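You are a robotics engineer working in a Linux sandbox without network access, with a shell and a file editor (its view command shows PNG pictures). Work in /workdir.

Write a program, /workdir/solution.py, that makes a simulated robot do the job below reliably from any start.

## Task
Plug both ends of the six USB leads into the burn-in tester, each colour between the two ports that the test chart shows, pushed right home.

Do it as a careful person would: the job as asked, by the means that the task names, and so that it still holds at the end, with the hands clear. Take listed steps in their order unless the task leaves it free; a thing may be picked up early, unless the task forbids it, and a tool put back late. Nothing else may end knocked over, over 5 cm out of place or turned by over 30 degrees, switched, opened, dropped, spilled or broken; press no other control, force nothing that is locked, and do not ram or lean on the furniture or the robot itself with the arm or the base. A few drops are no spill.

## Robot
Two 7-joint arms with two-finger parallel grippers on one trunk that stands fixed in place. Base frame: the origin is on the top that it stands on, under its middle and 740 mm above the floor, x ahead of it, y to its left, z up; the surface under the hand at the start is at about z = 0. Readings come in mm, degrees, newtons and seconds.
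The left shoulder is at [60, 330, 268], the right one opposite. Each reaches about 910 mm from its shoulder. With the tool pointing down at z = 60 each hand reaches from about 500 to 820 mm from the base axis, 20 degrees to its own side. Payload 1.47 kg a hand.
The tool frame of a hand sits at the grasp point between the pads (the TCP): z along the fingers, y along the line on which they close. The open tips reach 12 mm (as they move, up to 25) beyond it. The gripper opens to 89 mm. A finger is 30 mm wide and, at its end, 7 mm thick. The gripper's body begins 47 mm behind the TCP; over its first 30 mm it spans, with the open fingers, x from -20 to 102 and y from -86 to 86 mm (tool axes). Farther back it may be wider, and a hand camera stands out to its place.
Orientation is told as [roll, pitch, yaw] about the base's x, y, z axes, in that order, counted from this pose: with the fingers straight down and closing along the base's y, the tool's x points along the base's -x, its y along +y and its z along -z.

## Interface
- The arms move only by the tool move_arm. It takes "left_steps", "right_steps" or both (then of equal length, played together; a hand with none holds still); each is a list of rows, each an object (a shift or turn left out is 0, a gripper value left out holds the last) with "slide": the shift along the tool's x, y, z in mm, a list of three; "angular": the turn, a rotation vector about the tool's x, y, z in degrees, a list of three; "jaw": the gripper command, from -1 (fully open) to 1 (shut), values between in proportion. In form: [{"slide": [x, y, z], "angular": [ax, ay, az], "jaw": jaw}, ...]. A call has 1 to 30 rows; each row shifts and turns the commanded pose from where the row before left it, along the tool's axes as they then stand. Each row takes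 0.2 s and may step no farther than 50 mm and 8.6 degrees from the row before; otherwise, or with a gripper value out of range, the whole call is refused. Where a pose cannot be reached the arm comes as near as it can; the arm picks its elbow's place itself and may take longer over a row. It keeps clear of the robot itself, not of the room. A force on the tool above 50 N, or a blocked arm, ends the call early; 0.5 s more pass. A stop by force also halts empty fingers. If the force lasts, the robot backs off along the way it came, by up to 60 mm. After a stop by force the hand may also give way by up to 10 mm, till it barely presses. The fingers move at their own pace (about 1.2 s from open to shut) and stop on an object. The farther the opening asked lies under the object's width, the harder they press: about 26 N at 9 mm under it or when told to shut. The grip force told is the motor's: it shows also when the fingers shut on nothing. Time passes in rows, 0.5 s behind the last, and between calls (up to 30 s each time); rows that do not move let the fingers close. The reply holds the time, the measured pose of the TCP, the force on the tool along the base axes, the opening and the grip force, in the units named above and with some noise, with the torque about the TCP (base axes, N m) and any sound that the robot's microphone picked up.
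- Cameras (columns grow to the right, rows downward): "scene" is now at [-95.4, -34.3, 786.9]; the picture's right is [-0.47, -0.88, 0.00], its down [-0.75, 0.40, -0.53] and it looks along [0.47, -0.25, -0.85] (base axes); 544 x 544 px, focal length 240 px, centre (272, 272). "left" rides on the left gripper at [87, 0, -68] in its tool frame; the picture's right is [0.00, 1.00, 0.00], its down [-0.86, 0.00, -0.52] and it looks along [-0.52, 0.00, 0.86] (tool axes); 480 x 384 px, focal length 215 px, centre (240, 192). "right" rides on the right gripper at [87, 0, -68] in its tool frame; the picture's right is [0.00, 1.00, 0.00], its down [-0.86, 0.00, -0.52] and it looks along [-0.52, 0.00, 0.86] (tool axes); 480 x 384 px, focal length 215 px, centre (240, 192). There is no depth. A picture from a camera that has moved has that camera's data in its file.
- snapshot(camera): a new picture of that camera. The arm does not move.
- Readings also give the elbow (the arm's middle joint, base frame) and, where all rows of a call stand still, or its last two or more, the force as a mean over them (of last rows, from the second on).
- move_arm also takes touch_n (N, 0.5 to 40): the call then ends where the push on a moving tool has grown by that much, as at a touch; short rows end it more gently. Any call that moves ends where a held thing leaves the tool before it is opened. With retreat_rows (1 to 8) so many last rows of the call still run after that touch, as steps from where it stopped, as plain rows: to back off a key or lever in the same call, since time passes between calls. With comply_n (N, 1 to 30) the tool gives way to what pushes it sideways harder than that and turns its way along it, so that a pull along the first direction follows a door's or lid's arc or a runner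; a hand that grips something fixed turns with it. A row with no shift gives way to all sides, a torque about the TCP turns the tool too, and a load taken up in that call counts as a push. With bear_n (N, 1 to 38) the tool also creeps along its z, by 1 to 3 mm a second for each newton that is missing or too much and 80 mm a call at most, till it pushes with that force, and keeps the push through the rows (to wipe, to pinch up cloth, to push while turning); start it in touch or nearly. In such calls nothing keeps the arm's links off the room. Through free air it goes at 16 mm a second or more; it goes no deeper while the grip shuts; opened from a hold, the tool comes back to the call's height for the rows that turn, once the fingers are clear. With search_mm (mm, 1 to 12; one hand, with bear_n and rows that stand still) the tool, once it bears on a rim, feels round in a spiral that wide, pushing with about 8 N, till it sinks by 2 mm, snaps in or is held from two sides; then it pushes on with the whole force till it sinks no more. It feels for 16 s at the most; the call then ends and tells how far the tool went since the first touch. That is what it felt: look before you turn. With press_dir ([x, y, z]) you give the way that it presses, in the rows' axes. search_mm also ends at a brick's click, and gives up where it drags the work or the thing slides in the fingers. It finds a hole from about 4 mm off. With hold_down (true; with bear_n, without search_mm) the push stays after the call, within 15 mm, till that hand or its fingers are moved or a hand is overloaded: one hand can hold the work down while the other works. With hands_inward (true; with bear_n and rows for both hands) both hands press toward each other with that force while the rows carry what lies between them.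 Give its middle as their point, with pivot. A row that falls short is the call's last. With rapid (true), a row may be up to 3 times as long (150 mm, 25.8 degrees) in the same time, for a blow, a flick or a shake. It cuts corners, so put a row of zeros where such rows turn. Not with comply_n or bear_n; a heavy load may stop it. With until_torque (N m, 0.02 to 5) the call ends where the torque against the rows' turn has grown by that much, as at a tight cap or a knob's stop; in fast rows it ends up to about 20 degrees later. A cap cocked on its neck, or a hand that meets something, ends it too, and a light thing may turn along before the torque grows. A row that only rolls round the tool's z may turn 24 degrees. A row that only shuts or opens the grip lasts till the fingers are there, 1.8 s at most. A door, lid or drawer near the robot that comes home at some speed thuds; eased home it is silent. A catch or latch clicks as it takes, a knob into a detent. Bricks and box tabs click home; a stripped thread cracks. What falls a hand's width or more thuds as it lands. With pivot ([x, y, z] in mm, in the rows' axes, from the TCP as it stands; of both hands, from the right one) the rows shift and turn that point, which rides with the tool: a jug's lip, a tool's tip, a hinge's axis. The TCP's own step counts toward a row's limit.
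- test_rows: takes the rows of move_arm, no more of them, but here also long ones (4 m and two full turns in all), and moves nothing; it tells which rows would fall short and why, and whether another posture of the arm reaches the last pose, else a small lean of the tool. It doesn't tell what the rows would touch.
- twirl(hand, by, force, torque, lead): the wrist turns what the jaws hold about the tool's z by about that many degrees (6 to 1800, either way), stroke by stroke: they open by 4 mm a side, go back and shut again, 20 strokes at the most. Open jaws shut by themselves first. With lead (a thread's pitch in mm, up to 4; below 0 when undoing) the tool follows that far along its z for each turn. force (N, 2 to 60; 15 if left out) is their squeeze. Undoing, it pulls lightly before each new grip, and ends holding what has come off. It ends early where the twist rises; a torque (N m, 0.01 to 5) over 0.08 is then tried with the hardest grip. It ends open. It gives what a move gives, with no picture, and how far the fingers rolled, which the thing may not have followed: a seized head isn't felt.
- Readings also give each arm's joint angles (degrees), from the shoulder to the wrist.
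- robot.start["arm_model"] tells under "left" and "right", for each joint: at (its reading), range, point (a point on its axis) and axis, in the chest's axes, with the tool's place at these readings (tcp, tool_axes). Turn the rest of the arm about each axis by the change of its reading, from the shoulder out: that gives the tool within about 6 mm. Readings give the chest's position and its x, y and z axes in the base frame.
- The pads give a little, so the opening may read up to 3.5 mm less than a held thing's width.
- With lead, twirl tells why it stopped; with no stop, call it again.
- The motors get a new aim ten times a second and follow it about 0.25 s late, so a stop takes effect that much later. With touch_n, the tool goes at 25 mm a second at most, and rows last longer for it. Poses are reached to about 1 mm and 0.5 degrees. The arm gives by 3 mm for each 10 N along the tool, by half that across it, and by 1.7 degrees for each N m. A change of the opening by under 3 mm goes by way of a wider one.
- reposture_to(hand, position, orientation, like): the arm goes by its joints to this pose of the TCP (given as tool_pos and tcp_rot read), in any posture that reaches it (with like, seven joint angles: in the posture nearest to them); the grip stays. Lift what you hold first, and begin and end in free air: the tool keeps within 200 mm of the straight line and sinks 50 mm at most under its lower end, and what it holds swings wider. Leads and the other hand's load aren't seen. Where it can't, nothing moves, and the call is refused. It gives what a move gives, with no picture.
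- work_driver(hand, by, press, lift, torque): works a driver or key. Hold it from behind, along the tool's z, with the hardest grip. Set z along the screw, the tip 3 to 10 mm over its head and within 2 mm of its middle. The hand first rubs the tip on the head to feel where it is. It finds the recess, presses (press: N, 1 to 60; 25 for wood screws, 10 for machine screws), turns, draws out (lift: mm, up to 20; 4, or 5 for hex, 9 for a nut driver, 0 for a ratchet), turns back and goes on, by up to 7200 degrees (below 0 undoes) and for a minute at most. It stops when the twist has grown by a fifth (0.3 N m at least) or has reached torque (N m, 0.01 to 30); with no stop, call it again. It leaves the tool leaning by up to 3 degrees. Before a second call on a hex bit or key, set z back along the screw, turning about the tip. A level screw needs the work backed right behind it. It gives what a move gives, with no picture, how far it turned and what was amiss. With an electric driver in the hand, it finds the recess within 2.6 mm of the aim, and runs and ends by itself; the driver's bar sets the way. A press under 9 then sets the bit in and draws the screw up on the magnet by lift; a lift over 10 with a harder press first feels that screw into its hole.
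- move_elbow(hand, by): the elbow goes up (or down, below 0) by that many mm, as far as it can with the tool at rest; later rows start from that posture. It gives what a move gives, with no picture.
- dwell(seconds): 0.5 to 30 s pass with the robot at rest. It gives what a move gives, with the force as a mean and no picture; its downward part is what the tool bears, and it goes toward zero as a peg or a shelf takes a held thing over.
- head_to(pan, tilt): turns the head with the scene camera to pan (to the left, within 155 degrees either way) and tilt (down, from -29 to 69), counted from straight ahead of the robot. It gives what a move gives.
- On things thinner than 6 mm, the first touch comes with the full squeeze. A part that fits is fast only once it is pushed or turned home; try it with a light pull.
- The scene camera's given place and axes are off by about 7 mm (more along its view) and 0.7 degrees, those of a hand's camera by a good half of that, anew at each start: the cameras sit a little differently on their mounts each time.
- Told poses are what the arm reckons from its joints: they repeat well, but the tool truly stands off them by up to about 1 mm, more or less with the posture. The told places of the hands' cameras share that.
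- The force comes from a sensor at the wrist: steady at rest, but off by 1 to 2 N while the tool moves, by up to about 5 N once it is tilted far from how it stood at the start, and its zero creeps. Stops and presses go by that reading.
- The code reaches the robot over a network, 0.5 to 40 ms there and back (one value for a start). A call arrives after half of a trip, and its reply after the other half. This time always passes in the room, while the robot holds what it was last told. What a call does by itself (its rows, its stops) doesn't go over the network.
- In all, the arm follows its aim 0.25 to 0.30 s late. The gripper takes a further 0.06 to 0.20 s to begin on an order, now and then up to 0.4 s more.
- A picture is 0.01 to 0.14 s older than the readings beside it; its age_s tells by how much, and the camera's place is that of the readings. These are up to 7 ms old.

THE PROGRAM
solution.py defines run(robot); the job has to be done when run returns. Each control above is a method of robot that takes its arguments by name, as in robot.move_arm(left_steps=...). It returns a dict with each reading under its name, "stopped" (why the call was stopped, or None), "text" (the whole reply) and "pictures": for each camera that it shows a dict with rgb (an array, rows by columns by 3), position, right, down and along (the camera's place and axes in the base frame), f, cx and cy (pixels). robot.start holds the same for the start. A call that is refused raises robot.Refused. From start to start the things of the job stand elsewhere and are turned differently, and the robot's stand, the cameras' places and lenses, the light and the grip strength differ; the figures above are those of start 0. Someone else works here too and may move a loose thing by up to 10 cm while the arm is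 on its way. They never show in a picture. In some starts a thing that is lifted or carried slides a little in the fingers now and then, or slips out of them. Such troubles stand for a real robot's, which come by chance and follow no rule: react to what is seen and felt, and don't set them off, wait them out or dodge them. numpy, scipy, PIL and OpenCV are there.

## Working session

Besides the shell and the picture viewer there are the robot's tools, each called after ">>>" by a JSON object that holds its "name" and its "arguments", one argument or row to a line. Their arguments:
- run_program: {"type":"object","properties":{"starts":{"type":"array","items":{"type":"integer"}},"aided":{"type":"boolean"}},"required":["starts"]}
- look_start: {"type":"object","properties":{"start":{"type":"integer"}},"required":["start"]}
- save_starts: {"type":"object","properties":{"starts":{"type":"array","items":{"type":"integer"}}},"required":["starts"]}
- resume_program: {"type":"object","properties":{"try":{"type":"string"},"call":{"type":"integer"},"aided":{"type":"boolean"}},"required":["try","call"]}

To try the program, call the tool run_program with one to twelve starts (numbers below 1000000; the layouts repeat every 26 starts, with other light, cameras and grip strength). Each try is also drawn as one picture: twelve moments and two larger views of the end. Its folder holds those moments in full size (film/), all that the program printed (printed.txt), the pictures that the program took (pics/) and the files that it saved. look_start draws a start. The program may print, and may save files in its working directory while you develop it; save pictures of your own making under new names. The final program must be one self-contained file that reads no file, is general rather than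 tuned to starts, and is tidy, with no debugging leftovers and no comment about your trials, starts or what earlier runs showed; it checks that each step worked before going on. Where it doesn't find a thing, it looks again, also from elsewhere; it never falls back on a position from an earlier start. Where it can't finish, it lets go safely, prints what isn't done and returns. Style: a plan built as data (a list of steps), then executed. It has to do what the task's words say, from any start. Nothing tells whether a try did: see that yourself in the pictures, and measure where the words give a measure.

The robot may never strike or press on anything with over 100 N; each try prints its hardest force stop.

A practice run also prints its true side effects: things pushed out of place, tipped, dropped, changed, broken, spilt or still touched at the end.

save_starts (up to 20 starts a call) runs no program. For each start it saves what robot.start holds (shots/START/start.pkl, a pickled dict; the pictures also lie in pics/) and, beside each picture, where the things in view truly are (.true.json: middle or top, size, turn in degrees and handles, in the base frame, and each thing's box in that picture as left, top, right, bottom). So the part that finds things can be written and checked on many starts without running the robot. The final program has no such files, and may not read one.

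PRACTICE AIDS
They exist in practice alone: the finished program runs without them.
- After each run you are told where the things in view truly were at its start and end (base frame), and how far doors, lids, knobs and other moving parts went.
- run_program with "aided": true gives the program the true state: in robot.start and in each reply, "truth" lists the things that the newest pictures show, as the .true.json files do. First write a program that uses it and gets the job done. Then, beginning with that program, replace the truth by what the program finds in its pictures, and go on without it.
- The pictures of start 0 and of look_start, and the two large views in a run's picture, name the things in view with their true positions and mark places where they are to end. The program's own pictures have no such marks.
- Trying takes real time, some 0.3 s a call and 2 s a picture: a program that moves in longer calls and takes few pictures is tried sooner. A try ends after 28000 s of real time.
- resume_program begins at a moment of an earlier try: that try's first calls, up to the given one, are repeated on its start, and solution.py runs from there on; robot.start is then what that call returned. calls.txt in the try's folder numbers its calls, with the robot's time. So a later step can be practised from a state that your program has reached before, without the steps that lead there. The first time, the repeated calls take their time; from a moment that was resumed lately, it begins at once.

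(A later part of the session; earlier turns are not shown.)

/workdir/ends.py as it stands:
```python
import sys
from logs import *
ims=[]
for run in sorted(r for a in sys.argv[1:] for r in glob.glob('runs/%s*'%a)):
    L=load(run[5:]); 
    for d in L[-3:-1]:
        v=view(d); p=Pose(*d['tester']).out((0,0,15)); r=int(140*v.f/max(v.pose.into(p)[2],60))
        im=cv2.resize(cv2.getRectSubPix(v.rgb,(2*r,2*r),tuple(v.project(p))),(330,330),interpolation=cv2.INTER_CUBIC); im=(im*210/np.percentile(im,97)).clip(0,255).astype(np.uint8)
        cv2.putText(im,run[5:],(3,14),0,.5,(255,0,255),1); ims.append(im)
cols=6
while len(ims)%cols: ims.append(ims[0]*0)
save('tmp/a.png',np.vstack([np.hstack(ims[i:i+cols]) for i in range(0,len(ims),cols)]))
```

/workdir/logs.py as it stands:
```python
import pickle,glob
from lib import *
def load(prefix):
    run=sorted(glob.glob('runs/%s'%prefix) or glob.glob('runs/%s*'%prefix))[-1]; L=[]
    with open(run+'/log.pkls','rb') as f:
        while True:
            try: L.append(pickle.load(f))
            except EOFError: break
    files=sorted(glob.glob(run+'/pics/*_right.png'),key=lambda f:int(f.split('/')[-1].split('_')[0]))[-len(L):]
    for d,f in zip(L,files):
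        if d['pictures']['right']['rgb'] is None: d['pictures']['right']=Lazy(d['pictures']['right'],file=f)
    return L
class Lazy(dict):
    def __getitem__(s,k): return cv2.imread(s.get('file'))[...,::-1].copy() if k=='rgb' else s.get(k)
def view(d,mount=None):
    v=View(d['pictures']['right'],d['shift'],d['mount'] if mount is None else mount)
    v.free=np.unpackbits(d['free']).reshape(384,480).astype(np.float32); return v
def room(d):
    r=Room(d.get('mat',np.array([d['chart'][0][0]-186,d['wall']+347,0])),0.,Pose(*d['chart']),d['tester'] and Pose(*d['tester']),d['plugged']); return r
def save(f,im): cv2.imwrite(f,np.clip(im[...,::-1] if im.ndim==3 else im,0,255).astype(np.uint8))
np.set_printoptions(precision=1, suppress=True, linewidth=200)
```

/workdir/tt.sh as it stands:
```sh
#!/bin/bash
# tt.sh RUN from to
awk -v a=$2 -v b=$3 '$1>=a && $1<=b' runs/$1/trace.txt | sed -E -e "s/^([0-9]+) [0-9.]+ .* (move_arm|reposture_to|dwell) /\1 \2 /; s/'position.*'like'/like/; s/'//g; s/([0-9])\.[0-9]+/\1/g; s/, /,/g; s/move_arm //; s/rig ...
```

>>> {"name": "run_program", "arguments": {
  "starts": [338,341,342,347,352,357,353,368,383,364,356,346]
}}

```text
start 338: the program ran to its end; ended at 1321 s after 714 calls; force stops 0; side effects: none; picture: runs/050_start338/film.png
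truly, at the start (base frame, mm): red usb lead middle [333.0, -276.0, 2.0]; red wide plug middle [476.0, -279.0, 4.0], turned -91.0 degrees; red slim plug middle [194.0, -273.0, 4.0], turned -91.0 degrees; yellow usb lead middle [441.0, -594.0, 2.0]; yellow wide plug middle [578.0, -554.0, 4.0], turned -74.0 degrees; yellow slim plug middle [307.0, -633.0, 4.0], turned -74.0 degrees; green usb lead middle [303.0, -37.0, 2.0]; green wide plug middle [431.0, -99.0, 4.0], turned -116.0 degrees; green slim plug middle [177.0, 23.0, 4.0], turned -116.0 degrees; blue usb lead middle [310.0, -527.0, 2.0]; blue wide plug middle [443.0, -478.0, 4.0], turned -70.0 degrees; white usb lead middle [319.0, -139.0, 2.0]; white wide plug middle [460.0, -161.0, 4.0], turned -99.0 degrees; white slim plug middle [182.0, -117.0, 4.0], turned -99.0 degrees; black usb lead middle [309.0, -385.0, 2.0]; black wide plug middle [443.0, -339.0, 5.0], turned -71.0 degrees
truly, at the end (base frame, mm): red usb lead middle [376.0, -299.0, 112.0]; red wide plug middle [376.0, -241.0, 57.0], turned -96.0 degrees; red slim plug middle [320.0, -311.0, 58.0], turned -97.0 degrees; yellow usb lead middle [366.0, -254.0, 132.0]; yellow wide plug middle [372.0, -279.0, 57.0], turned -98.0 degrees; yellow slim plug middle [328.0, -235.0, 58.0], turned -97.0 degrees; green usb lead middle [359.0, -367.0, 123.0]; green wide plug middle [368.0, -317.0, 57.0], turned -95.0 degrees; green slim plug middle [311.0, -387.0, 58.0], turned -95.0 degrees; blue usb lead middle [360.0, -301.0, 90.0]; blue wide plug middle [363.0, -354.0, 57.0], turned -97.0 degrees; blue slim plug middle [324.0, -273.0, 58.0], turned -94.0 degrees; white usb lead middle [346.0, -413.0, 133.0]; white wide plug middle [359.0, -392.0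, 57.0], turned -95.0 degrees; white slim plug middle [307.0, -425.0, 58.0], turned -95.0 degrees; black usb lead middle [357.0, -378.0, 129.0]

start 341: the program ran to its end; ended at 1177 s after 689 calls; force stops 0; side effects: none; picture: runs/050_start341/film.png
truly, at the start (base frame, mm): red usb lead middle [374.0, -229.0, 2.0]; red wide plug middle [510.0, -271.0, 5.0], turned -105.0 degrees; red slim plug middle [241.0, -194.0, 4.0], turned -98.0 degrees; yellow usb lead middle [330.0, -510.0, 2.0]; yellow wide plug middle [458.0, -574.0, 4.0], turned -117.0 degrees; green usb lead middle [263.0, -88.0, 2.0]; green wide plug middle [405.0, -100.0, 4.0], turned -95.0 degrees; green slim plug middle [124.0, -76.0, 4.0], turned -95.0 degrees; blue usb lead middle [511.0, -612.0, 2.0]; blue wide plug middle [653.0, -605.0, 4.0], turned -87.0 degrees; blue slim plug middle [372.0, -620.0, 4.0], turned -87.0 degrees; white usb lead middle [301.0, -225.0, 4.0]; white wide plug middle [443.0, -215.0, 4.0], turned -85.0 degrees; white slim plug middle [162.0, -231.0, 4.0], turned -88.0 degrees; black usb lead middle [388.0, -490.0, 3.0]; black wide plug middle [530.0, -481.0, 4.0], turned -87.0 degrees
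truly, at the end (base frame, mm): red usb lead middle [423.0, -326.0, 128.0]; red wide plug middle [428.0, -275.0, 57.0], turned -90.0 degrees; red slim plug middle [378.0, -350.0, 58.0], turned -91.0 degrees; yellow usb lead middle [429.0, -278.0, 86.0]; yellow wide plug middle [427.0, -313.0, 57.0], turned -91.0 degrees; yellow slim plug middle [380.0, -274.0, 58.0], turned -92.0 degrees; green usb lead middle [413.0, -393.0, 131.0]; green wide plug middle [426.0, -351.0, 57.0], turned -90.0 degrees; green slim plug middle [376.0, -426.0, 58.0], turned -90.0 degrees; blue usb lead middle [421.0, -343.0, 127.0]; blue wide plug middle [425.0, -389.0, 57.0], turned -93.0 degrees; blue slim plug middle [379.0, -312.0, 58.0], turned -93.0 degrees; white usb lead middle [408.0, -447.0, 135.0]; white wide plug middle [424.0, -427.0, 57.0], turned -90.0 degrees; white slim plug middle [375.0, -464.0, 58.0], turned -90.0 degrees; black usb lead middle [415.0, -411.0, 131.0]

start 342: the program ran to its end; ended at 1781 s after 1017 calls; force stops 0; side effects: none; picture: runs/050_start342/film.png
truly, at the start (base frame, mm): red usb lead middle [269.0, -394.0, 2.0]; red wide plug middle [408.0, -364.0, 4.0], turned -78.0 degrees; red slim plug middle [133.0, -424.0, 4.0], turned -78.0 degrees; yellow usb lead middle [227.0, -697.0, 3.0]; yellow wide plug middle [369.0, -682.0, 4.0], turned -86.0 degrees; yellow slim plug middle [89.0, -717.0, 4.0], turned -82.0 degrees; green usb lead middle [220.0, -172.0, 2.0]; green wide plug middle [363.0, -174.0, 4.0], turned -91.0 degrees; green slim plug middle [81.0, -171.0, 4.0], turned -91.0 degrees; blue usb lead middle [189.0, -693.0, 2.0]; blue wide plug middle [320.0, -746.0, 4.0], turned -108.0 degrees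; blue slim plug middle [59.0, -647.0, 4.0], turned -100.0 degrees; white usb lead middle [178.0, -242.0, 2.0]; white wide plug middle [320.0, -235.0, 4.0], turned -87.0 degrees; white slim plug middle [38.0, -250.0, 4.0], turned -87.0 degrees; black usb lead middle [284.0, -563.0, 2.0]
truly, at the end (base frame, mm): red usb lead middle [271.0, -383.0, 129.0]; red wide plug middle [286.0, -358.0, 57.0], turned 82.0 degrees; red slim plug middle [229.0, -428.0, 58.0], turned -97.0 degrees; yellow usb lead middle [278.0, -374.0, 132.0]; yellow wide plug middle [282.0, -396.0, 57.0], turned -98.0 degrees; yellow slim plug middle [238.0, -352.0, 58.0], turned -99.0 degrees; green usb lead middle [259.0, -466.0, 131.0]; green wide plug middle [277.0, -433.0, 57.0], turned -96.0 degrees; green slim plug middle [220.0, -504.0, 58.0], turned -95.0 degrees; blue usb lead middle [271.0, -423.0, 127.0]; blue wide plug middle [273.0, -471.0, 57.0], turned -99.0 degrees; blue slim plug middle [234.0, -390.0, 58.0], turned -97.0 degrees; white usb lead middle [255.0, -532.0, 133.0]; white wide plug middle [268.0, -509.0, 57.0], turned -96.0 degrees; white slim plug middle [215.0, -541.0, 58.0], turned -96.0 degrees; black usb lead middle [257.0, -475.0, 78.0]

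start 347: the program ran to its end; ended at 2222 s after 1248 calls; force stops 0; side effects: none; picture: runs/050_start347/film.png
truly, at the start (base frame, mm): red usb lead middle [302.0, -106.0, 2.0]; red wide plug middle [442.0, -80.0, 4.0], turned -80.0 degrees; yellow usb lead middle [279.0, -405.0, 4.0]; yellow wide plug middle [408.0, -346.0, 4.0], turned -69.0 degrees; green usb lead middle [294.0, 66.0, 2.0]; green wide plug middle [431.0, 104.0, 4.0], turned -75.0 degrees; green slim plug middle [159.0, 29.0, 4.0], turned -75.0 degrees; blue usb lead middle [311.0, -402.0, 2.0]; blue wide plug middle [451.0, -424.0, 4.0], turned -93.0 degrees; white usb lead middle [463.0, 17.0, 2.0]; white wide plug middle [604.0, 37.0, 4.0], turned -82.0 degrees; white slim plug middle [325.0, -3.0, 4.0], turned -82.0 degrees; black usb lead middle [307.0, -289.0, 2.0]; black wide plug middle [444.0, -247.0, 4.0], turned -73.0 degrees; small round bulb middle [465.0, 199.0, 44.0], turned -90.0 degrees; plug-in lamp holder middle [395.0, 199.0, 39.0], turned -90.0 degrees
truly, at the end (base frame, mm): red usb lead middle [321.0, -120.0, 108.0]; red wide plug middle [315.0, -72.0, 57.0], turned -93.0 degrees; red slim plug middle [262.0, -144.0, 58.0], turned -92.0 degrees; yellow usb lead middle [310.0, -65.0, 82.0]; yellow wide plug middle [313.0, -110.0, 57.0], turned 86.0 degrees; yellow slim plug middle [267.0, -68.0, 58.0], turned -96.0 degrees; green usb lead middle [313.0, -195.0, 86.0]; green wide plug middle [310.0, -148.0, 57.0], turned -93.0 degrees; green slim plug middle [256.0, -220.0, 58.0], turned -93.0 degrees; blue usb lead middle [310.0, -122.0, 110.0]; blue wide plug middle [307.0, -186.0, 57.0], turned -96.0 degrees; blue slim plug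 middle [265.0, -106.0, 58.0], turned -94.0 degrees; white usb lead middle [311.0, -257.0, 85.0]; white wide plug middle [304.0, -224.0, 57.0], turned -96.0 degrees; white slim plug middle [254.0, -258.0, 58.0], turned -93.0 degrees; black usb lead middle [295.0, -197.0, 98.0]
  STOP 435 move_arm stopped in row 14 (right hand): the held thing left the tool; the commanded pose is now the measured one [322.7, -342.3, 137.8] [-95, -30, 74, 140, -144, -55, 124] [-0.2, 0.5, -0.3]
black lead: pick it up: the arm was stopped (stopped in row 14 (right hand): the held thing left the tool; the commanded pose is n 252
  REPOSTURE off [ 42.  -1.  -6.  99. -15.  97. -31.] [  4.  -1.  31.  99. -15.  97. -31.]
  REPOSTURE off [ 37.  -0.   1. 105. -16.  95. -33.] [  6.  -0.  32. 105. -16.  95. -33.]
  REPOSTURE off [-14. -44.   3. 160.   7. -26. -94.] [-45. -45.  11. 156. -45. -33. -42.]
blue lead: push the slim plug home: the slim plug does not go in 807
red lead: get the tester out of the way: there is no place for the tester 863
blue lead: give it to the left hand: the arm has no room for it 910

start 352: the program ran to its end; ended at 1386 s after 778 calls; force stops 0; side effects: none; picture: runs/050_start352/film.png
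truly, at the start (base frame, mm): red usb lead middle [335.0, -251.0, 2.0]; red wide plug middle [477.0, -255.0, 5.0], turned -91.0 degrees; red slim plug middle [195.0, -247.0, 4.0], turned -92.0 degrees; yellow usb lead middle [339.0, -544.0, 2.0]; yellow wide plug middle [482.0, -543.0, 4.0], turned -90.0 degrees; green usb lead middle [396.0, -72.0, 2.0]; green wide plug middle [539.0, -73.0, 4.0], turned -91.0 degrees; green slim plug middle [257.0, -70.0, 4.0], turned -91.0 degrees; white usb lead middle [396.0, -121.0, 2.0]; white wide plug middle [539.0, -116.0, 4.0], turned -88.0 degrees; white slim plug middle [257.0, -126.0, 4.0], turned -88.0 degrees; black usb lead middle [333.0, -411.0, 2.0]; black wide plug middle [471.0, -447.0, 4.0], turned -105.0 degrees; test chart middle [618.0, -366.0, 133.0], turned -90.0 degrees; small round bulb middle [465.0, -1.0, 44.0], turned -90.0 degrees; plug-in lamp holder middle [395.0, -1.0, 39.0], turned -90.0 degrees
truly, at the end (base frame, mm): red usb lead middle [380.0, -291.0, 128.0]; red wide plug middle [394.0, -245.0, 57.0], turned -104.0 degrees; red slim plug middle [330.0, -309.0, 58.0], turned -102.0 degrees; yellow usb lead middle [376.0, -261.0, 135.0]; yellow wide plug middle [386.0, -282.0, 57.0], turned -103.0 degrees; yellow slim plug middle [346.0, -234.0, 58.0], turned -103.0 degrees; green usb lead middle [358.0, -356.0, 132.0]; green wide plug middle [377.0, -319.0, 57.0], turned -101.0 degrees; green slim plug middle [314.0, -383.0, 58.0], turned -100.0 degrees; blue usb lead middle [376.0, -311.0, 127.0]; blue wide plug middle [369.0, -357.0, 57.0], turned -103.0 degrees; blue slim plug middle [338.0, -271.0, 58.0], turned -103.0 degrees; white usb lead middle [345.0, -411.0, 134.0]; white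 wide plug middle [361.0, -394.0, 57.0], turned -101.0 degrees; white slim plug middle [306.0, -420.0, 58.0], turned -101.0 degrees; black usb lead middle [367.0, -376.0, 121.0]

start 357: the program ran to its end; ended at 1429 s after 778 calls; force stops 0; side effects: none; picture: runs/050_start357/film.png
truly, at the start (base frame, mm): red usb lead middle [319.0, -332.0, 2.0]; red wide plug middle [462.0, -333.0, 5.0], turned -90.0 degrees; red slim plug middle [180.0, -332.0, 4.0], turned -90.0 degrees; yellow usb lead middle [390.0, -614.0, 2.0]; yellow wide plug middle [532.0, -606.0, 4.0], turned -87.0 degrees; yellow slim plug middle [251.0, -621.0, 4.0], turned -87.0 degrees; green usb lead middle [272.0, -210.0, 3.0]; green wide plug middle [414.0, -207.0, 5.0], turned -90.0 degrees; blue usb lead middle [281.0, -593.0, 2.0]; blue wide plug middle [423.0, -579.0, 4.0], turned -84.0 degrees; blue slim plug middle [143.0, -606.0, 4.0], turned -84.0 degrees; white usb lead middle [318.0, -223.0, 2.0]; white wide plug middle [447.0, -161.0, 4.0], turned -65.0 degrees; white slim plug middle [192.0, -282.0, 4.0], turned -65.0 degrees; black usb lead middle [345.0, -448.0, 2.0]; black wide plug middle [488.0, -445.0, 4.0], turned -89.0 degrees
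truly, at the end (base frame, mm): red usb lead middle [379.0, -356.0, 131.0]; red wide plug middle [390.0, -318.0, 57.0], turned -92.0 degrees; red slim plug middle [339.0, -393.0, 58.0], turned -90.0 degrees; yellow usb lead middle [380.0, -332.0, 133.0]; yellow wide plug middle [389.0, -356.0, 57.0], turned -92.0 degrees; yellow slim plug middle [341.0, -316.0, 58.0], turned -92.0 degrees; green usb lead middle [392.0, -444.0, 89.0]; green wide plug middle [387.0, -394.0, 57.0], turned -90.0 degrees; green slim plug middle [337.0, -469.0, 58.0], turned -91.0 degrees; blue usb lead middle [381.0, -387.0, 129.0]; blue wide plug middle [386.0, -432.0, 57.0], turned -93.0 degrees; blue slim plug middle [340.0, -354.0, 58.0], turned -93.0 degrees; white usb lead middle [365.0, -489.0, 136.0]; white wide plug middle [385.0, -470.0, 57.0], turned -91.0 degrees; white slim plug middle [335.0, -507.0, 59.0], turned -90.0 degrees; black usb lead middle [374.0, -446.0, 97.0]

start 353: the program ran to its end; ended at 1681 s after 984 calls; force stops 0; side effects: none; picture: runs/050_start353/film.png
truly, at the start (base frame, mm): red usb lead middle [250.0, -293.0, 2.0]; red wide plug middle [384.0, -342.0, 4.0], turned -110.0 degrees; red slim plug middle [119.0, -245.0, 4.0], turned -110.0 degrees; yellow wide plug middle [284.0, -541.0, 5.0], turned -75.0 degrees; green usb lead middle [218.0, -54.0, 2.0]; green wide plug middle [356.0, -90.0, 4.0], turned -105.0 degrees; blue usb lead middle [265.0, -572.0, 3.0]; blue wide plug middle [404.0, -596.0, 4.0], turned -102.0 degrees; white usb lead middle [252.0, -213.0, 2.0]; white wide plug middle [388.0, -253.0, 4.0], turned -105.0 degrees; white slim plug middle [118.0, -173.0, 4.0], turned -106.0 degrees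; black wide plug middle [348.0, -505.0, 4.0], turned -109.0 degrees; test chart middle [569.0, -349.0, 133.0], turned -89.0 degrees; plug-in lamp holder middle [345.0, -1.0, 39.0], turned -90.0 degrees; small round bulb middle [415.0, -1.0, 44.0], turned -90.0 degrees; burn-in tester middle [271.0, -329.0, 26.0], turned -84.0 degrees
truly, at the end (base frame, mm): red usb lead middle [292.0, -287.0, 124.0]; red wide plug middle [292.0, -236.0, 57.0], turned -89.0 degrees; red slim plug middle [246.0, -313.0, 58.0], turned -88.0 degrees; yellow usb lead middle [283.0, -250.0, 132.0]; yellow wide plug middle [293.0, -274.0, 57.0], turned -89.0 degrees; yellow slim plug middle [244.0, -237.0, 58.0], turned -89.0 degrees; green usb lead middle [296.0, -352.0, 119.0]; green wide plug middle [294.0, -311.0, 57.0], turned -87.0 degrees; green slim plug middle [248.0, -389.0, 58.0], turned -87.0 degrees; blue usb lead middle [292.0, -313.0, 125.0]; blue wide plug middle [295.0, -350.0, 57.0], turned -89.0 degrees; blue slim plug middle [245.0, -275.0, 58.0], turned -89.0 degrees; white usb lead middle [282.0, -405.0, 133.0]; white wide plug middle [296.0, -388.0, 57.0], turned -90.0 degrees; white slim plug middle [249.0, -427.0, 58.0], turned -88.0 degrees; black usb lead middle [290.0, -364.0, 120.0]

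start 368: the program ran to its end; ended at 1857 s after 1094 calls; force stops 0; side effects: none; picture: runs/050_start368/film.png
truly, at the start (base frame, mm): red usb lead middle [269.0, -394.0, 2.0]; red slim plug middle [133.0, -424.0, 4.0], turned -78.0 degrees; yellow usb lead middle [227.0, -697.0, 3.0]; yellow wide plug middle [369.0, -682.0, 4.0], turned -86.0 degrees; yellow slim plug middle [90.0, -717.0, 4.0], turned -82.0 degrees; green usb lead middle [220.0, -172.0, 2.0]; green wide plug middle [363.0, -174.0, 4.0], turned -91.0 degrees; green slim plug middle [81.0, -171.0, 4.0], turned -91.0 degrees; blue usb lead middle [189.0, -693.0, 2.0]; blue wide plug middle [321.0, -746.0, 4.0], turned -108.0 degrees; blue slim plug middle [60.0, -647.0, 4.0], turned -100.0 degrees; white usb lead middle [178.0, -242.0, 2.0]; white wide plug middle [320.0, -235.0, 4.0], turned -87.0 degrees; white slim plug middle [38.0, -250.0, 4.0], turned -87.0 degrees; black usb lead middle [284.0, -563.0, 2.0]; black wide plug middle [427.0, -569.0, 4.0], turned -93.0 degrees
truly, at the end (base frame, mm): red usb lead middle [261.0, -382.0, 130.0]; red wide plug middle [276.0, -355.0, 57.0], turned 91.0 degrees; red slim plug middle [228.0, -431.0, 58.0], turned -90.0 degrees; yellow usb lead middle [265.0, -379.0, 133.0]; yellow wide plug middle [276.0, -392.0, 57.0], turned -90.0 degrees; yellow slim plug middle [227.0, -354.0, 58.0], turned -92.0 degrees; green usb lead middle [268.0, -476.0, 130.0]; green wide plug middle [275.0, -431.0, 57.0], turned -90.0 degrees; green slim plug middle [227.0, -506.0, 58.0], turned -89.0 degrees; blue usb lead middle [269.0, -424.0, 126.0]; blue wide plug middle [275.0, -469.0, 57.0], turned -91.0 degrees; blue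 slim plug middle [227.0, -392.0, 58.0], turned -91.0 degrees; white usb lead middle [272.0, -514.0, 126.0]; white wide plug middle [275.0, -506.0, 57.0], turned 89.0 degrees; white slim plug middle [227.0, -545.0, 58.0], turned -92.0 degrees; black usb lead middle [269.0, -480.0, 81.0]
  REPOSTURE off [ 77. -61. -22. 111. -61. 109.  25.] [ 44. -51. -19. 114. -42.  88.  11.]
  REPOSTURE off [ 89. -85. -13. 104. -59. 130.  19.] [ 31. -59. -32. 110. -22.  92. -18.]
red lead: bring the slim plug within reach: the arm fell short of its way 814
red lead: bring the slim plug within reach: the arm fell short of its way 866

start 383: the program ran to its end; ended at 2541 s after 1414 calls; force stops 0; side effects: none; picture: runs/050_start383/film.png
truly, at the start (base frame, mm): red usb lead middle [319.0, -332.0, 2.0]; red wide plug middle [462.0, -333.0, 5.0], turned -90.0 degrees; red slim plug middle [180.0, -332.0, 4.0], turned -90.0 degrees; yellow usb lead middle [390.0, -614.0, 2.0]; yellow wide plug middle [532.0, -606.0, 4.0], turned -87.0 degrees; yellow slim plug middle [251.0, -621.0, 4.0], turned -87.0 degrees; green usb lead middle [272.0, -210.0, 3.0]; green wide plug middle [414.0, -207.0, 5.0], turned -90.0 degrees; green slim plug middle [132.0, -215.0, 4.0], turned -88.0 degrees; blue usb lead middle [281.0, -593.0, 2.0]; blue wide plug middle [423.0, -579.0, 4.0], turned -84.0 degrees; blue slim plug middle [143.0, -606.0, 4.0], turned -84.0 degrees; white usb lead middle [318.0, -223.0, 2.0]; white wide plug middle [447.0, -161.0, 4.0], turned -65.0 degrees; white slim plug middle [192.0, -282.0, 4.0], turned -65.0 degrees; black usb lead middle [345.0, -448.0, 2.0]
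truly, at the end (base frame, mm): red usb lead middle [333.0, -420.0, 2.0]; red wide plug middle [465.0, -445.0, 4.0], turned -79.0 degrees; yellow usb lead middle [395.0, -448.0, 137.0]; yellow wide plug middle [403.0, -470.0, 62.0], turned -92.0 degrees; yellow slim plug middle [356.0, -429.0, 64.0], turned -94.0 degrees; green usb lead middle [391.0, -559.0, 93.0]; green wide plug middle [400.0, -508.0, 61.0], turned -92.0 degrees; green slim plug middle [348.0, -581.0, 60.0], turned -91.0 degrees; blue usb lead middle [395.0, -500.0, 131.0]; blue wide plug middle [398.0, -546.0, 60.0], turned -95.0 degrees; blue slim plug middle [354.0, -467.0, 63.0], turned -93.0 degrees; white usb lead middle [411.0, -540.0, 43.0]; white wide plug middle [315.0, -560.0, 61.0], turned 41.0 degrees; black usb lead middle [397.0, -567.0, 126.0]; black wide plug middle [394.0, -621.0, 59.0], turned -93.0 degrees; black slim plug middle [350.0, -543.0, 60.0], turned -94.0 degrees
g the others 290
red lead: get the tester out of the way: there is no place for the tester 700
red lead: get the tester out of the way: there is no place for the tester 732
red lead: get the tester out of the way: there is no place for the tester 762
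red lead: get the tester out of the way: there is no place for the tester 792
white lead: get the tester out of the way: the lead is not to be seen 822
white lead: get the tester out of the way: the lead is not to be seen 853
red lead: get the tester out of the way: there is no place for the tester 883
red lead: get the tester out of the way: there is no place for the tester 913
white lead: get the tester out of the way: the lead is not to be seen 943
white lead: get the tester out of the way: the lead is not to be seen 974
red lead: get the tester out of the way: there is no place for the tester 1004
red lead: get the tester out of the way: there is no place for the tester 1034
white lead: get the tester out of the way: the lead is not to be seen 1065
white lead: get the tester out of the way: the lead is not to be seen 1095
red lead: get the tester out of the way: there is no place for the tester 1125
red lead: get the tester out of the way: there is no place for the tester 1155
white lead: get the tester out of the way: the lead is not to be seen 1186
white lead: get the tester out of the way: the lead is not to be seen 1216
red lead: get the tester out of the way: there is no place for the tester 1246
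red lead: get the tester out of the way: there is no place for the tester 1276
white lead: get the tester out of the way: the lead is not to be seen 1306
white lead: get the tester out of the way: the lead is not to be seen 1337
put the tester back: the arm has no room for it 1346
put the tester back: the arm has no room for it 1352
put the tester back: the arm has no room for it 1358
put the tester back: the arm has no room for it 1364
put the tester back: the arm has no room for it 1370
put the tester back: the arm has no room for it 1376
put the tester back: the arm has no room for it 1382
put the tester back: the arm has no room for it 1388
put the tester back: the arm has no room for it 1394
put the tester back: the arm has no room for it 1400
put the tester back: the arm has no room for it 1406
put the tester back: the arm has no room for it 1412
Not done: the red lead is not plugged in at both ends.
Not done: the white lead is not plugged in at both ends.
Not done: the tester is not back in its place.

start 364: the program ran to its end; ended at 1364 s after 754 calls; force stops 0; side effects: none; picture: runs/050_start364/film.png
truly, at the start (base frame, mm): red usb lead middle [333.0, -276.0, 2.0]; red wide plug middle [476.0, -279.0, 4.0], turned -91.0 degrees; red slim plug middle [194.0, -273.0, 4.0], turned -91.0 degrees; yellow usb lead middle [441.0, -594.0, 2.0]; yellow wide plug middle [578.0, -554.0, 4.0], turned -74.0 degrees; yellow slim plug middle [307.0, -633.0, 4.0], turned -74.0 degrees; green usb lead middle [303.0, -37.0, 2.0]; green wide plug middle [431.0, -99.0, 4.0], turned -116.0 degrees; green slim plug middle [177.0, 23.0, 4.0], turned -116.0 degrees; blue usb lead middle [310.0, -527.0, 2.0]; blue wide plug middle [443.0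, -478.0, 4.0], turned -70.0 degrees; white usb lead middle [319.0, -139.0, 2.0]; white wide plug middle [460.0, -161.0, 4.0], turned -99.0 degrees; white slim plug middle [182.0, -117.0, 4.0], turned -99.0 degrees; black usb lead middle [309.0, -385.0, 2.0]; black wide plug middle [443.0, -339.0, 5.0], turned -71.0 degrees
truly, at the end (base frame, mm): red usb lead middle [365.0, -286.0, 130.0]; red wide plug middle [376.0, -242.0, 57.0], turned -96.0 degrees; red slim plug middle [319.0, -312.0, 58.0], turned -96.0 degrees; yellow usb lead middle [371.0, -256.0, 126.0]; yellow wide plug middle [371.0, -280.0, 57.0], turned -96.0 degrees; yellow slim plug middle [328.0, -236.0, 58.0], turned -99.0 degrees; green usb lead middle [356.0, -375.0, 89.0]; green wide plug middle [366.0, -318.0, 57.0], turned -97.0 degrees; green slim plug middle [310.0, -388.0, 58.0], turned -97.0 degrees; blue usb lead middle [364.0, -308.0, 127.0]; blue wide plug middle [362.0, -355.0, 57.0], turned -96.0 degrees; blue slim plug middle [323.0, -274.0, 58.0], turned -99.0 degrees; white usb lead middle [343.0, -423.0, 132.0]; white wide plug middle [358.0, -393.0, 57.0], turned -96.0 degrees; white slim plug middle [305.0, -425.0, 58.0], turned -96.0 degrees; black usb lead middle [359.0, -371.0, 122.0]

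start 356: the program ran to its end; ended at 1642 s after 931 calls; force stops 0; side effects: none; picture: runs/050_start356/film.png
truly, at the start (base frame, mm): red usb lead middle [254.0, -179.0, 2.0]; red wide plug middle [391.0, -139.0, 4.0], turned -74.0 degrees; red slim plug middle [120.0, -219.0, 4.0], turned -74.0 degrees; yellow usb lead middle [246.0, -441.0, 2.0]; yellow wide plug middle [381.0, -486.0, 4.0], turned -108.0 degrees; green usb lead middle [264.0, -10.0, 2.0]; green wide plug middle [398.0, -56.0, 4.0], turned -109.0 degrees; green slim plug middle [132.0, 35.0, 4.0], turned -109.0 degrees; blue usb lead middle [268.0, -568.0, 2.0]; blue wide plug middle [407.0, -598.0, 4.0], turned -102.0 degrees; white usb lead middle [243.0, -97.0, 2.0]; white wide plug middle [386.0, -93.0, 4.0], turned -88.0 degrees; white slim plug middle [104.0, -102.0, 4.0], turned -88.0 degrees; black usb lead middle [328.0, -373.0, 2.0]; black wide plug middle [470.0, -382.0, 4.0], turned -94.0 degrees; black slim plug middle [189.0, -364.0, 4.0], turned -94.0 degrees
truly, at the end (base frame, mm): red usb lead middle [337.0, -274.0, 93.0]; red wide plug middle [322.0, -215.0, 57.0], turned -78.0 degrees; red slim plug middle [288.0, -298.0, 58.0], turned -80.0 degrees; yellow usb lead middle [316.0, -234.0, 133.0]; yellow wide plug middle [329.0, -252.0, 57.0], turned -80.0 degrees; yellow slim plug middle [274.0, -223.0, 58.0], turned -81.0 degrees; green usb lead middle [346.0, -339.0, 122.0]; green wide plug middle [336.0, -289.0, 57.0], turned -80.0 degrees; green slim plug middle [301.0, -373.0, 58.0], turned -79.0 degrees; blue usb lead middle [326.0, -283.0, 129.0]; blue wide plug middle [342.0, -327.0, 57.0], turned -80.0 degrees; blue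 slim plug middle [281.0, -260.0, 58.0], turned -81.0 degrees; white usb lead middle [351.0, -410.0, 106.0]; white wide plug middle [349.0, -364.0, 57.0], turned -81.0 degrees; white slim plug middle [308.0, -410.0, 58.0], turned -79.0 degrees; black usb lead middle [345.0, -353.0, 125.0]
white lead: pick it up: the arm has no room for it 343

start 346: the program ran to its end; ended at 1385 s after 796 calls; force stops 0; side effects: none; picture: runs/050_start346/film.png
truly, at the start (base frame, mm): red usb lead middle [236.0, -124.0, 2.0]; red wide plug middle [379.0, -128.0, 4.0], turned -92.0 degrees; red slim plug middle [97.0, -119.0, 4.0], turned -92.0 degrees; yellow usb lead middle [231.0, -557.0, 3.0]; green usb lead middle [287.0, -29.0, 2.0]; green wide plug middle [430.0, -30.0, 4.0], turned -91.0 degrees; green slim plug middle [148.0, -27.0, 4.0], turned -91.0 degrees; blue usb lead middle [378.0, -549.0, 2.0]; blue wide plug middle [520.0, -556.0, 4.0], turned -91.0 degrees; white usb lead middle [381.0, -72.0, 2.0]; white wide plug middle [522.0, -51.0, 4.0], turned -82.0 degrees; white slim plug middle [243.0, -92.0, 4.0], turned -82.0 degrees; black usb lead middle [241.0, -385.0, 2.0]; black wide plug middle [382.0, -365.0, 5.0], turned -82.0 degrees; test chart middle [567.0, -306.0, 133.0], turned -88.0 degrees; small round bulb middle [415.0, 49.0, 44.0], turned -90.0 degrees
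truly, at the end (base frame, mm): red usb lead middle [277.0, -281.0, 79.0]; red wide plug middle [285.0, -214.0, 57.0], turned -85.0 degrees; red slim plug middle [243.0, -294.0, 58.0], turned -87.0 degrees; yellow usb lead middle [277.0, -227.0, 131.0]; yellow wide plug middle [289.0, -252.0, 57.0], turned -86.0 degrees; yellow slim plug middle [237.0, -218.0, 58.0], turned -85.0 degrees; green usb lead middle [303.0, -339.0, 109.0]; green wide plug middle [292.0, -290.0, 57.0], turned -86.0 degrees; green slim plug middle [250.0, -370.0, 58.0], turned -85.0 degrees; blue usb lead middle [284.0, -285.0, 127.0]; blue wide plug middle [295.0, -328.0, 57.0], turned -86.0 degrees; blue slim plug middle [240.0, -256.0, 58.0], turned -86.0 degrees; white usb lead middle [305.0, -401.0, 86.0]; white wide plug middle [298.0, -365.0, 57.0], turned -85.0 degrees; white slim plug middle [253.0, -408.0, 58.0], turned -86.0 degrees; black usb lead middle [293.0, -357.0, 126.0]
```

```bash
cd /workdir && head -12 runs/050_start383/printed.txt | cut -c1-200; cat runs/050_start383/notes.txt | grep -v "^  \[" | cut -c1-160 | head -120; python ends.py 050; grep -c " pop" runs/050*/trace.txt; grep -l "leant\|blocked" runs/050*/trace.txt
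```

```text
white lead: push the slim plug home: the slim plug turned in the fingers 273
white lead: unplug it: the lead is caught among the others 290
red lead: get the tester out of the way: there is no place for the tester 700
red lead: get the tester out of the way: there is no place for the tester 732
red lead: get the tester out of the way: there is no place for the tester 762
red lead: get the tester out of the way: there is no place for the tester 792
white lead: get the tester out of the way: the lead is not to be seen 822
white lead: get the tester out of the way: the lead is not to be seen 853
red lead: get the tester out of the way: there is no place for the tester 883
red lead: get the tester out of the way: there is no place for the tester 913
white lead: get the tester out of the way: the lead is not to be seen 943
white lead: get the tester out of the way: the lead is not to be seen 974
felt [ 363.5 -407.6   50.5] [-0.2  0.3  0.2]
green lying 0.67 0.32 None [-0.  0.  1.]
clear 30
  plumb/askew 0.61 0.39 1
green hang 0.61 None [  1. -11.  -3.] 22
green take 2 30
green held None
green wide 3.5 12.5 ['snap'] [-0.1  0.3]
green held None
green slim -0.7 5.7 ['snap'] [-0.2 -5.5]
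white lying 0.6 0.28 None [-0.  0.  1.]
clear 30
  plumb/askew 0.38 0.26 0
white hang 0.38 None [-1. -2.  3.] 9
white take 1 30
white held None
white wide 3.7 13.9 ['snap'] [ 3.9 -7.3]
white held None
white slim -1.6 14.9 [''] [-1.6 -2.1]
slide [-42.  90.   0.] [False  True] (20, 20, -15)
slid [-1.2  0.1 -0.3] 1
black lying 0.65 0.4 None [-0.  0.  1.]
clear 30
  plumb/askew 0.6 0.48 0
black hang 0.6 None [ 1. -5. -3.] 5
black take 1 30
black held None
black wide 0.7 1.3 [''] [2.  3.6]
black held None
black wide 3.9 13.3 ['snap'] [-0.3  0.4]
black held None
black slim -1.2 5.3 ['snap'] [-0.2 -0.1]
blue lying 0.67 0.36 None [-0.  0.  1.]
clear 30
  plumb/askew 0.53 0.41 0
blue hang 0.53 None [-1. -8.  3.] 17
blue take 2 30
blue held None
blue wide 3.5 12.6 ['snap'] [0.3 0.8]
blue held None
blue slim -0.7 6.8 ['snap'] [-0.2 -1.4]
yellow lying 0.67 0.37 None [0. 0. 1.]
clear 30
  plumb/askew 0.47 0.35 0
yellow hang 0.47 None [ 1. -9.  1.] 21
yellow take 1 30
yellow held None
yellow wide 1.4 12.7 ['snap'] [0.7 0.2]
yellow held None
yellow slim -0.4 5.3 ['snap'] [-0.5 -0.3]
slide [  50. -240.    0.] [ True False] (27, 4, -15)
slid [ 2.1 -3.8  3.8] 2
runs/050_start338/trace.txt:0
runs/050_start341/trace.txt:0
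runs/050_start342/trace.txt:0
runs/050_start346/trace.txt:0
runs/050_start347/trace.txt:1
runs/050_start352/trace.txt:0
runs/050_start353/trace.txt:0
runs/050_start356/trace.txt:0
runs/050_start357/trace.txt:0
runs/050_start364/trace.txt:0
runs/050_start368/trace.txt:0
runs/050_start383/trace.txt:1
```

View /workdir/tmp/a.png

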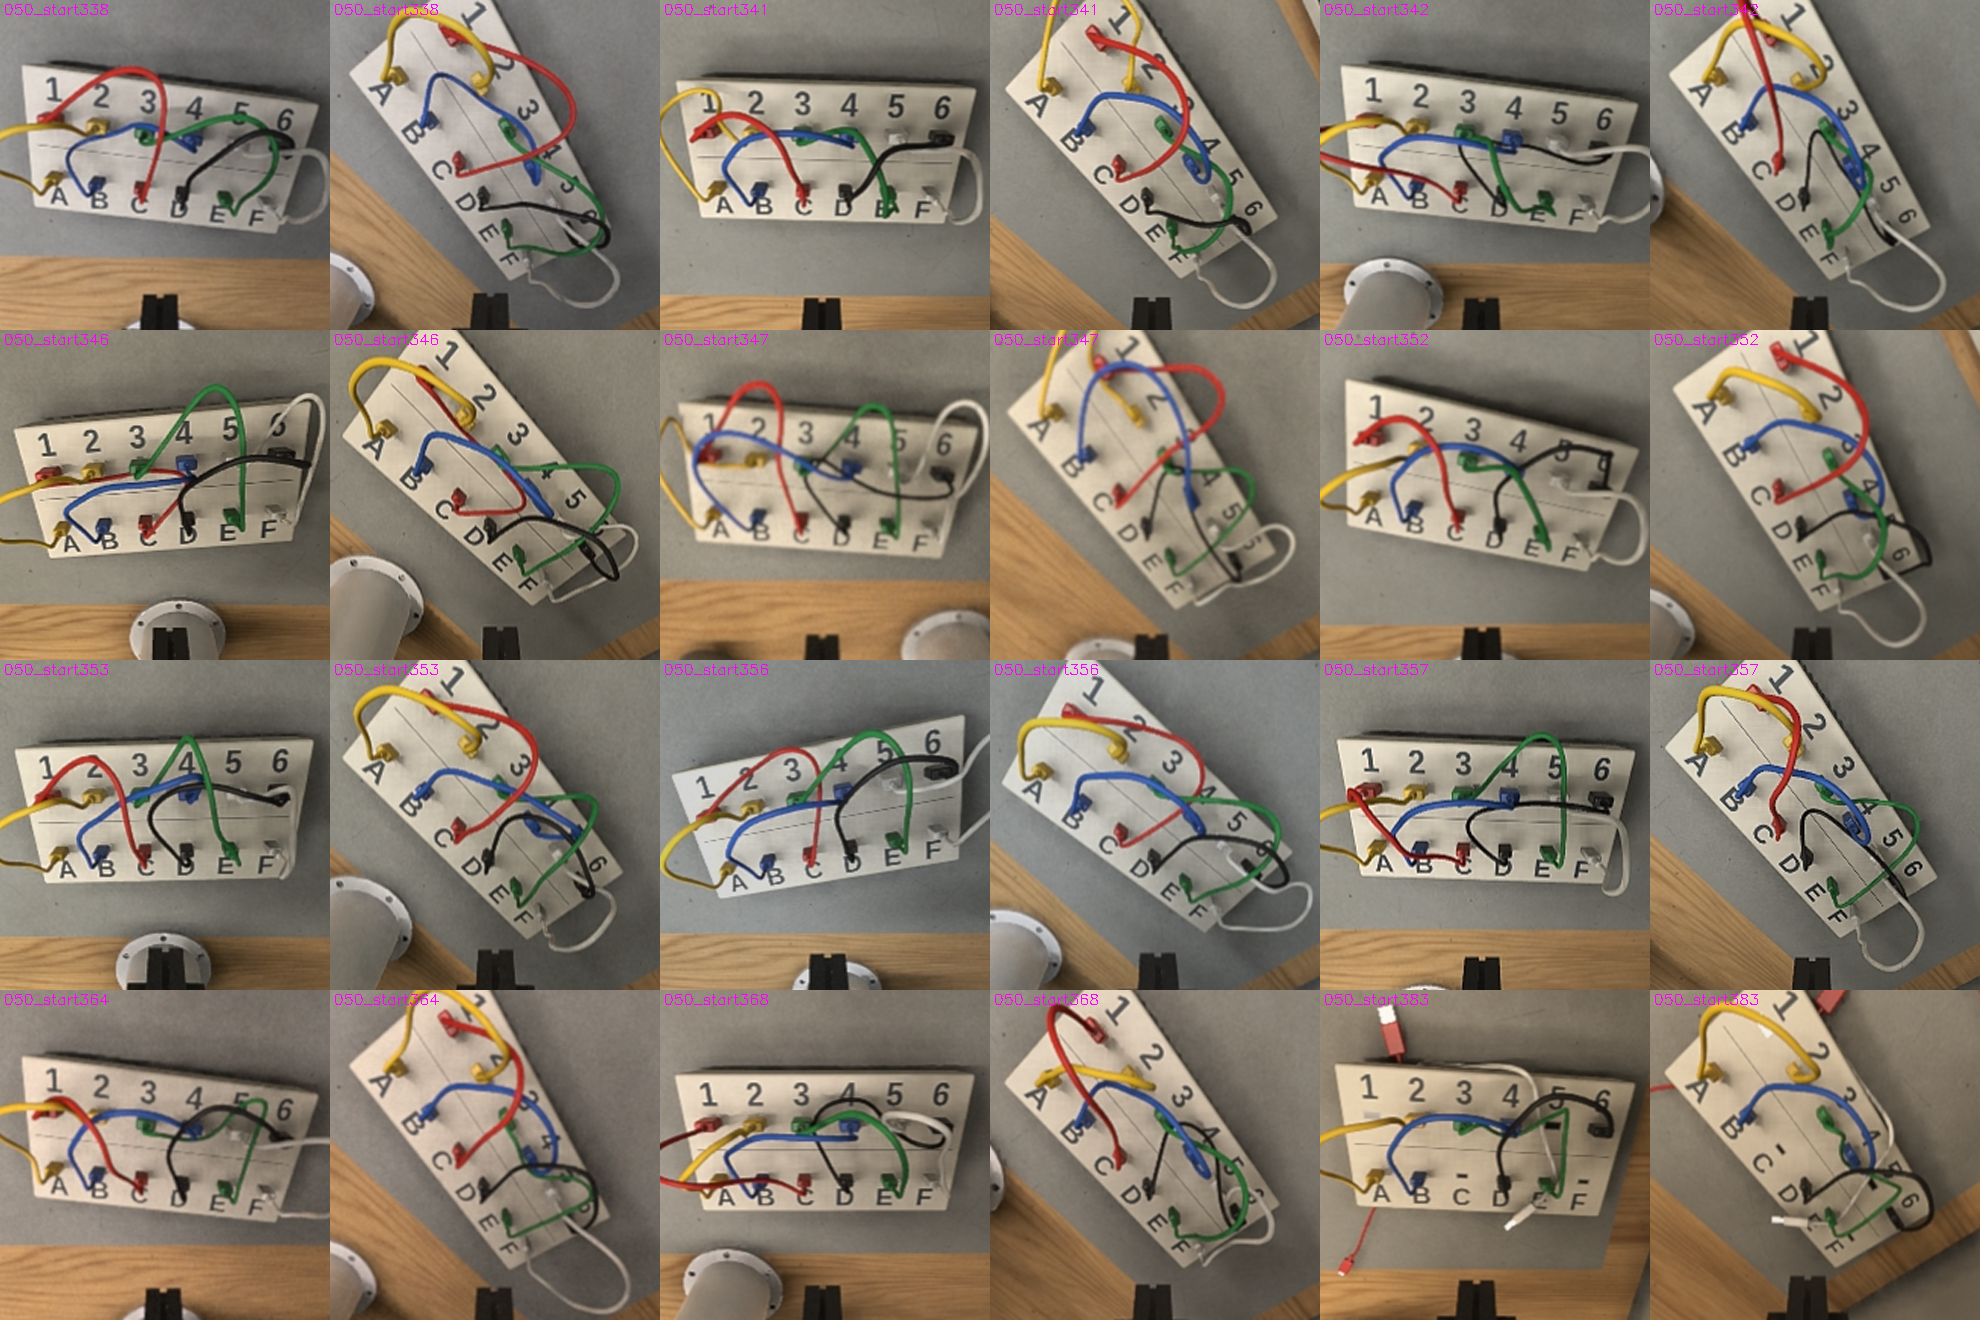

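```bash
cd /workdir && ./tt.sh 050_start383 255 296 330; cat show.py | head -30
```

```text
255 {R4} -> [473,-464,370] [0,-30,174] q [-33,22,26,66,-12,124,-5] F [-0,1,0] w 22   
256 RP {like: [9,-5,-10,87,-20,119,-9]} -> [388,-431,447] [17,-22,177] q [10,-6,-11,88,-21,119,-9] F [-0,0,1] w 22   
257 RP {like: [51,-34,-47,109,-29,114,-13]} -> [335,-471,369] [-0,-20,-160] q [48,-32,-46,110,-28,113,-16] F [-0,0,0] w 22   
258 {R3} -> [326,-467,339] [0,-20,-160] q [46,-35,-45,117,-28,109,-13] F [-0,0,0] w 22   
259 {R9} -> [350,-459,281] [0,-20,-160] q [48,-32,-51,123,-29,98,-12] F [-0,0,0] w 22   
260 {R1} -> [350,-458,281] [-0,-20,-160] q [48,-32,-51,123,-29,98,-12] F [-0,1,0] w 12   
261 {L1} -> [350,-459,281] [0,-20,-160] q [48,-32,-51,123,-29,98,-12] F [-0,1,0] w 12 L [328,-449,236] [0,-0,3] 24 [70,63,3,73,1,-46,-148]   
262 {L15} -> [350,-459,281] [0,-20,-160] q [48,-32,-51,123,-29,98,-12] F [-0,0,0] w 12 L [274,-34,510] [0,-0,3] 24 [60,-44,4,160,10,-26,-96]   
263 RP {like: [-14,-43,3,159,6,-26,-93]} -> [350,-459,281] [0,-20,-160] q [48,-32,-51,123,-29,98,-12] F [-0,0,0] w 12 L [471,430,510] [-2,-0,-0] 24 [-15,-44,3,160,6,-26,-93]   
264 {R13} -> [320,-501,121] [-0,14,178] q [21,-61,-67,163,-61,55,7] F [-0,-0,0] w 12   
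265 {R6} -> [329,-501,98] [-0,14,178] q [25,-56,-73,162,-66,49,9] F [-0,-0,0] w 12   
267 {R6,touch_n: 4} -> [329,-501,94] [-0,14,178] q [26,-56,-74,162,-66,48,10] F [-0,0,1] w 12  stopped in row 5 (right hand): the force on the tool changed by as much as was asked; the commanded pose now lies on the rows line,as far along as the tool got 
268 {R3,bear_n: 12,search_mm: 5} -> [332,-499,79] [-0,13,178] q [28,-51,-78,162,-67,44,10] F [-0,0,8] w 12  stopped in row 3 (right hand): it sank and bears again,or is held from two sides; the commanded pose is now the measured one {the right tool went since the first touch: [2,1,-15]}
269 {R6,bear_n: 22} -> [332,-500,78] [-1,13,178] q [29,-51,-78,161,-66,44,10] F [-7,1,19] w 12   
270 {R2} -> [332,-500,79] [-1,13,178] q [28,-51,-78,162,-66,44,10] F [-2,-0,7] w 12   
271 {R2} -> [331,-499,79] [-1,13,178] q [28,-51,-78,162,-66,44,10] F [-0,-0,4] w 12   
272 {R2} -> [331,-499,79] [-1,13,178] q [28,-51,-77,162,-66,44,10] F [0,-1,1] w 12   
273 {R4} -> [331,-499,97] [-1,13,178] q [26,-53,-72,162,-62,47,8] F [-0,-0,0] w 12   
274 {R1} -> [331,-499,97] [-0,13,178] q [26,-53,-72,162,-62,47,8] F [-0,-0,0] w 24   
275 {R4} -> [324,-499,157] [-0,13,178] q [21,-61,-59,159,-52,60,4] F [-0,-0,0] w 24   
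276 {L1} -> [324,-499,157] [-0,13,178] q [21,-61,-59,159,-52,60,4] F [-0,-0,0] w 24 L [471,429,510] [-1,-0,-0] 24 [-15,-44,3,160,6,-26,-93]   
277 {R4} -> [324,-499,280] [-0,13,178] q [24,-64,-42,145,-37,78,3] F [0,-0,0] w 24   
278 RP {like: [-13,-33,-0,138,-0,74,-14]} -> [360,-407,279] [0,-0,-179] q [-13,-33,-1,138,-1,75,-14] F [-0,-0,0] w 24   
279 {R3} -> [358,-406,273] [0,0,-179] q [-13,-34,-1,140,-1,74,-14] F [-0,-0,0] w 24   
281 {R9} -> [362,-413,273] [-0,-0,-129] q [-2,-33,-11,139,-6,74,-59] F [-0,-0,0] w 24   
283 {R15} -> [362,-399,273] [-0,0,129] q [-23,-34,8,140,4,74,33] F [-0,-0,0] w 24   
285 {R10} -> [483,-433,267] [-0,-30,178] q [-17,18,8,87,-6,105,-8] F [-0,0,1] w 24   
286 {R21,touch_n: 6} -> [410,-429,85] [-0,-30,178] q [-18,16,6,121,-7,73,-7] F [-0,0,1] w 24   
287 {R1} -> [411,-430,85] [-0,-30,178] q [-18,16,6,121,-7,73,-7] F [-0,0,1] w 16   
288 {R11} -> [410,-429,107] [-0,-30,178] q [-18,14,6,120,-7,76,-8] F [-0,0,0] w 16 pop  
289 {R23,touch_n: 7} -> [410,-430,175] [-0,-29,178] q [-18,7,6,116,-6,86,-9] F [-1,1,-2] w 16  stopped in row 8 (right hand): the force on the tool changed by as much as was asked; the commanded pose now lies on the rows line,as far along as the tool got 
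290 {R1} -> [411,-430,176] [-0,-29,178] q [-18,8,6,116,-6,86,-9] F [-0,0,0] w 22   
291 {R1} -> [411,-430,176] [-0,-29,178] q [-18,8,6,116,-6,86,-9] F [-0,0,1] w 25   
292 {R4} -> [426,-430,232] [-0,-29,178] q [-18,7,6,106,-6,96,-9] F [-0,0,0] w 25   
293 {L1} -> [426,-430,232] [-0,-29,178] q [-18,8,6,106,-6,96,-9] F [-0,0,0] w 25 L [471,429,510] [-1,-0,0] 24 [-15,-44,3,160,6,-26,-93]   
294 {R6} -> [361,-372,274] [0,-0,179] q [-15,-34,6,140,3,75,-11] F [-0,0,0] w 25   
296 {R9} -> [365,-378,274] [0,-0,-130] q [-4,-33,-4,139,-3,74,-56] F [-0,-0,0] w 25   
import sys
from logs import *
L=load(sys.argv[1])
cols=int(sys.argv[2]);s=float(sys.argv[3]); idx=[]
for a in sys.argv[4:]:
    if ':' in a: i,j=a.split(':'); idx+=list(range(len(L)))[int(i or 0):int(j) if j else None]
    elif a.lstrip('-').isdigit(): idx.append(int(a)%len(L))
    else: idx+=[k for k,d in enumerate(L) if a in d['tag']]
ims=[]
for k in idx or range(len(L)):
    d=L[k];im=d['pictures']['right']['rgb'][...,::-1].copy()
    im=cv2.resize(im,(int(480*s),int(384*s)),interpolation=cv2.INTER_CUBIC if s>=1 else cv2.INTER_AREA)
    cv2.putText(im,f"{k} {d['tag']}",(3,14),0,.5,(255,0,255),1); ims.append(im)
while len(ims)%cols: ims.append(ims[0]*0)
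cv2.imwrite('tmp/a.png',np.vstack([np.hstack(ims[i:i+cols]) for i in range(0,len(ims),cols)]))
```

```bash
cd /workdir && python - <<'E'
from logs import *
L=load('050_start383')
for k,d in enumerate(L):
    if 25<k<45: print(k,d['tag'])
E
python show.py 050_start383 3 1.3 29:35; grep "^268 \|^289 " runs/050_start383/trace.txt
```

```text
26 white lead: get the tester out of the way 305
27 white lead: get the tester out of the way 307
28 white lead: get the tester out of the way 309
29 white lead: pick it up 329
30 white lead: pick it up 334
31 white lead: pick it up 336
32 white lead: take the hanging wide plug 392
33 white lead: take the hanging wide plug 394
34 white lead: take the hanging wide plug 395
35 white lead: push the wide plug home 407
36 white lead: push the slim plug home 461
37 white lead: measure the tester 490
38 white lead: measure the tester 492
39 white lead: measure the tester 496
40 white lead: measure the tester 522
41 white lead: measure the tester 524
42 white lead: measure the tester 528
43 black lead: get the tester out of the way 530
44 black lead: get the tester out of the way 532
268 476.8 white lead: push the slim plug home move_arm {'right_steps': 3, 'bear_n': 12.0, 'search_mm': 5.0} -> [332.1, -499.4, 79.6] [-0.8, 13.4, 178.2] q [28, -51, -78, 162, -67, 44, 10] F [-0.26, 0.59, 8.2] w 12.5  stopped in row 3 (right hand): it sank and bears again, or is held from two sides; the commanded pose is now the measured one {'the right tool went since the first touch': [2.1, 1.8, -15.1]}
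289 516.1 white lead: unplug it move_arm {'right_steps': 23, 'touch_n': 7.0} -> [410.0, -430.3, 175.5] [-0.5, -29.9, 178.8] q [-18, 7, 6, 116, -6, 86, -9] F [-1.7, 1.1, -2.2] w 16.3  stopped in row 8 (right hand): the force on the tool changed by as much as was asked; the commanded pose now lies on the row's line, as far along as the tool got 
```

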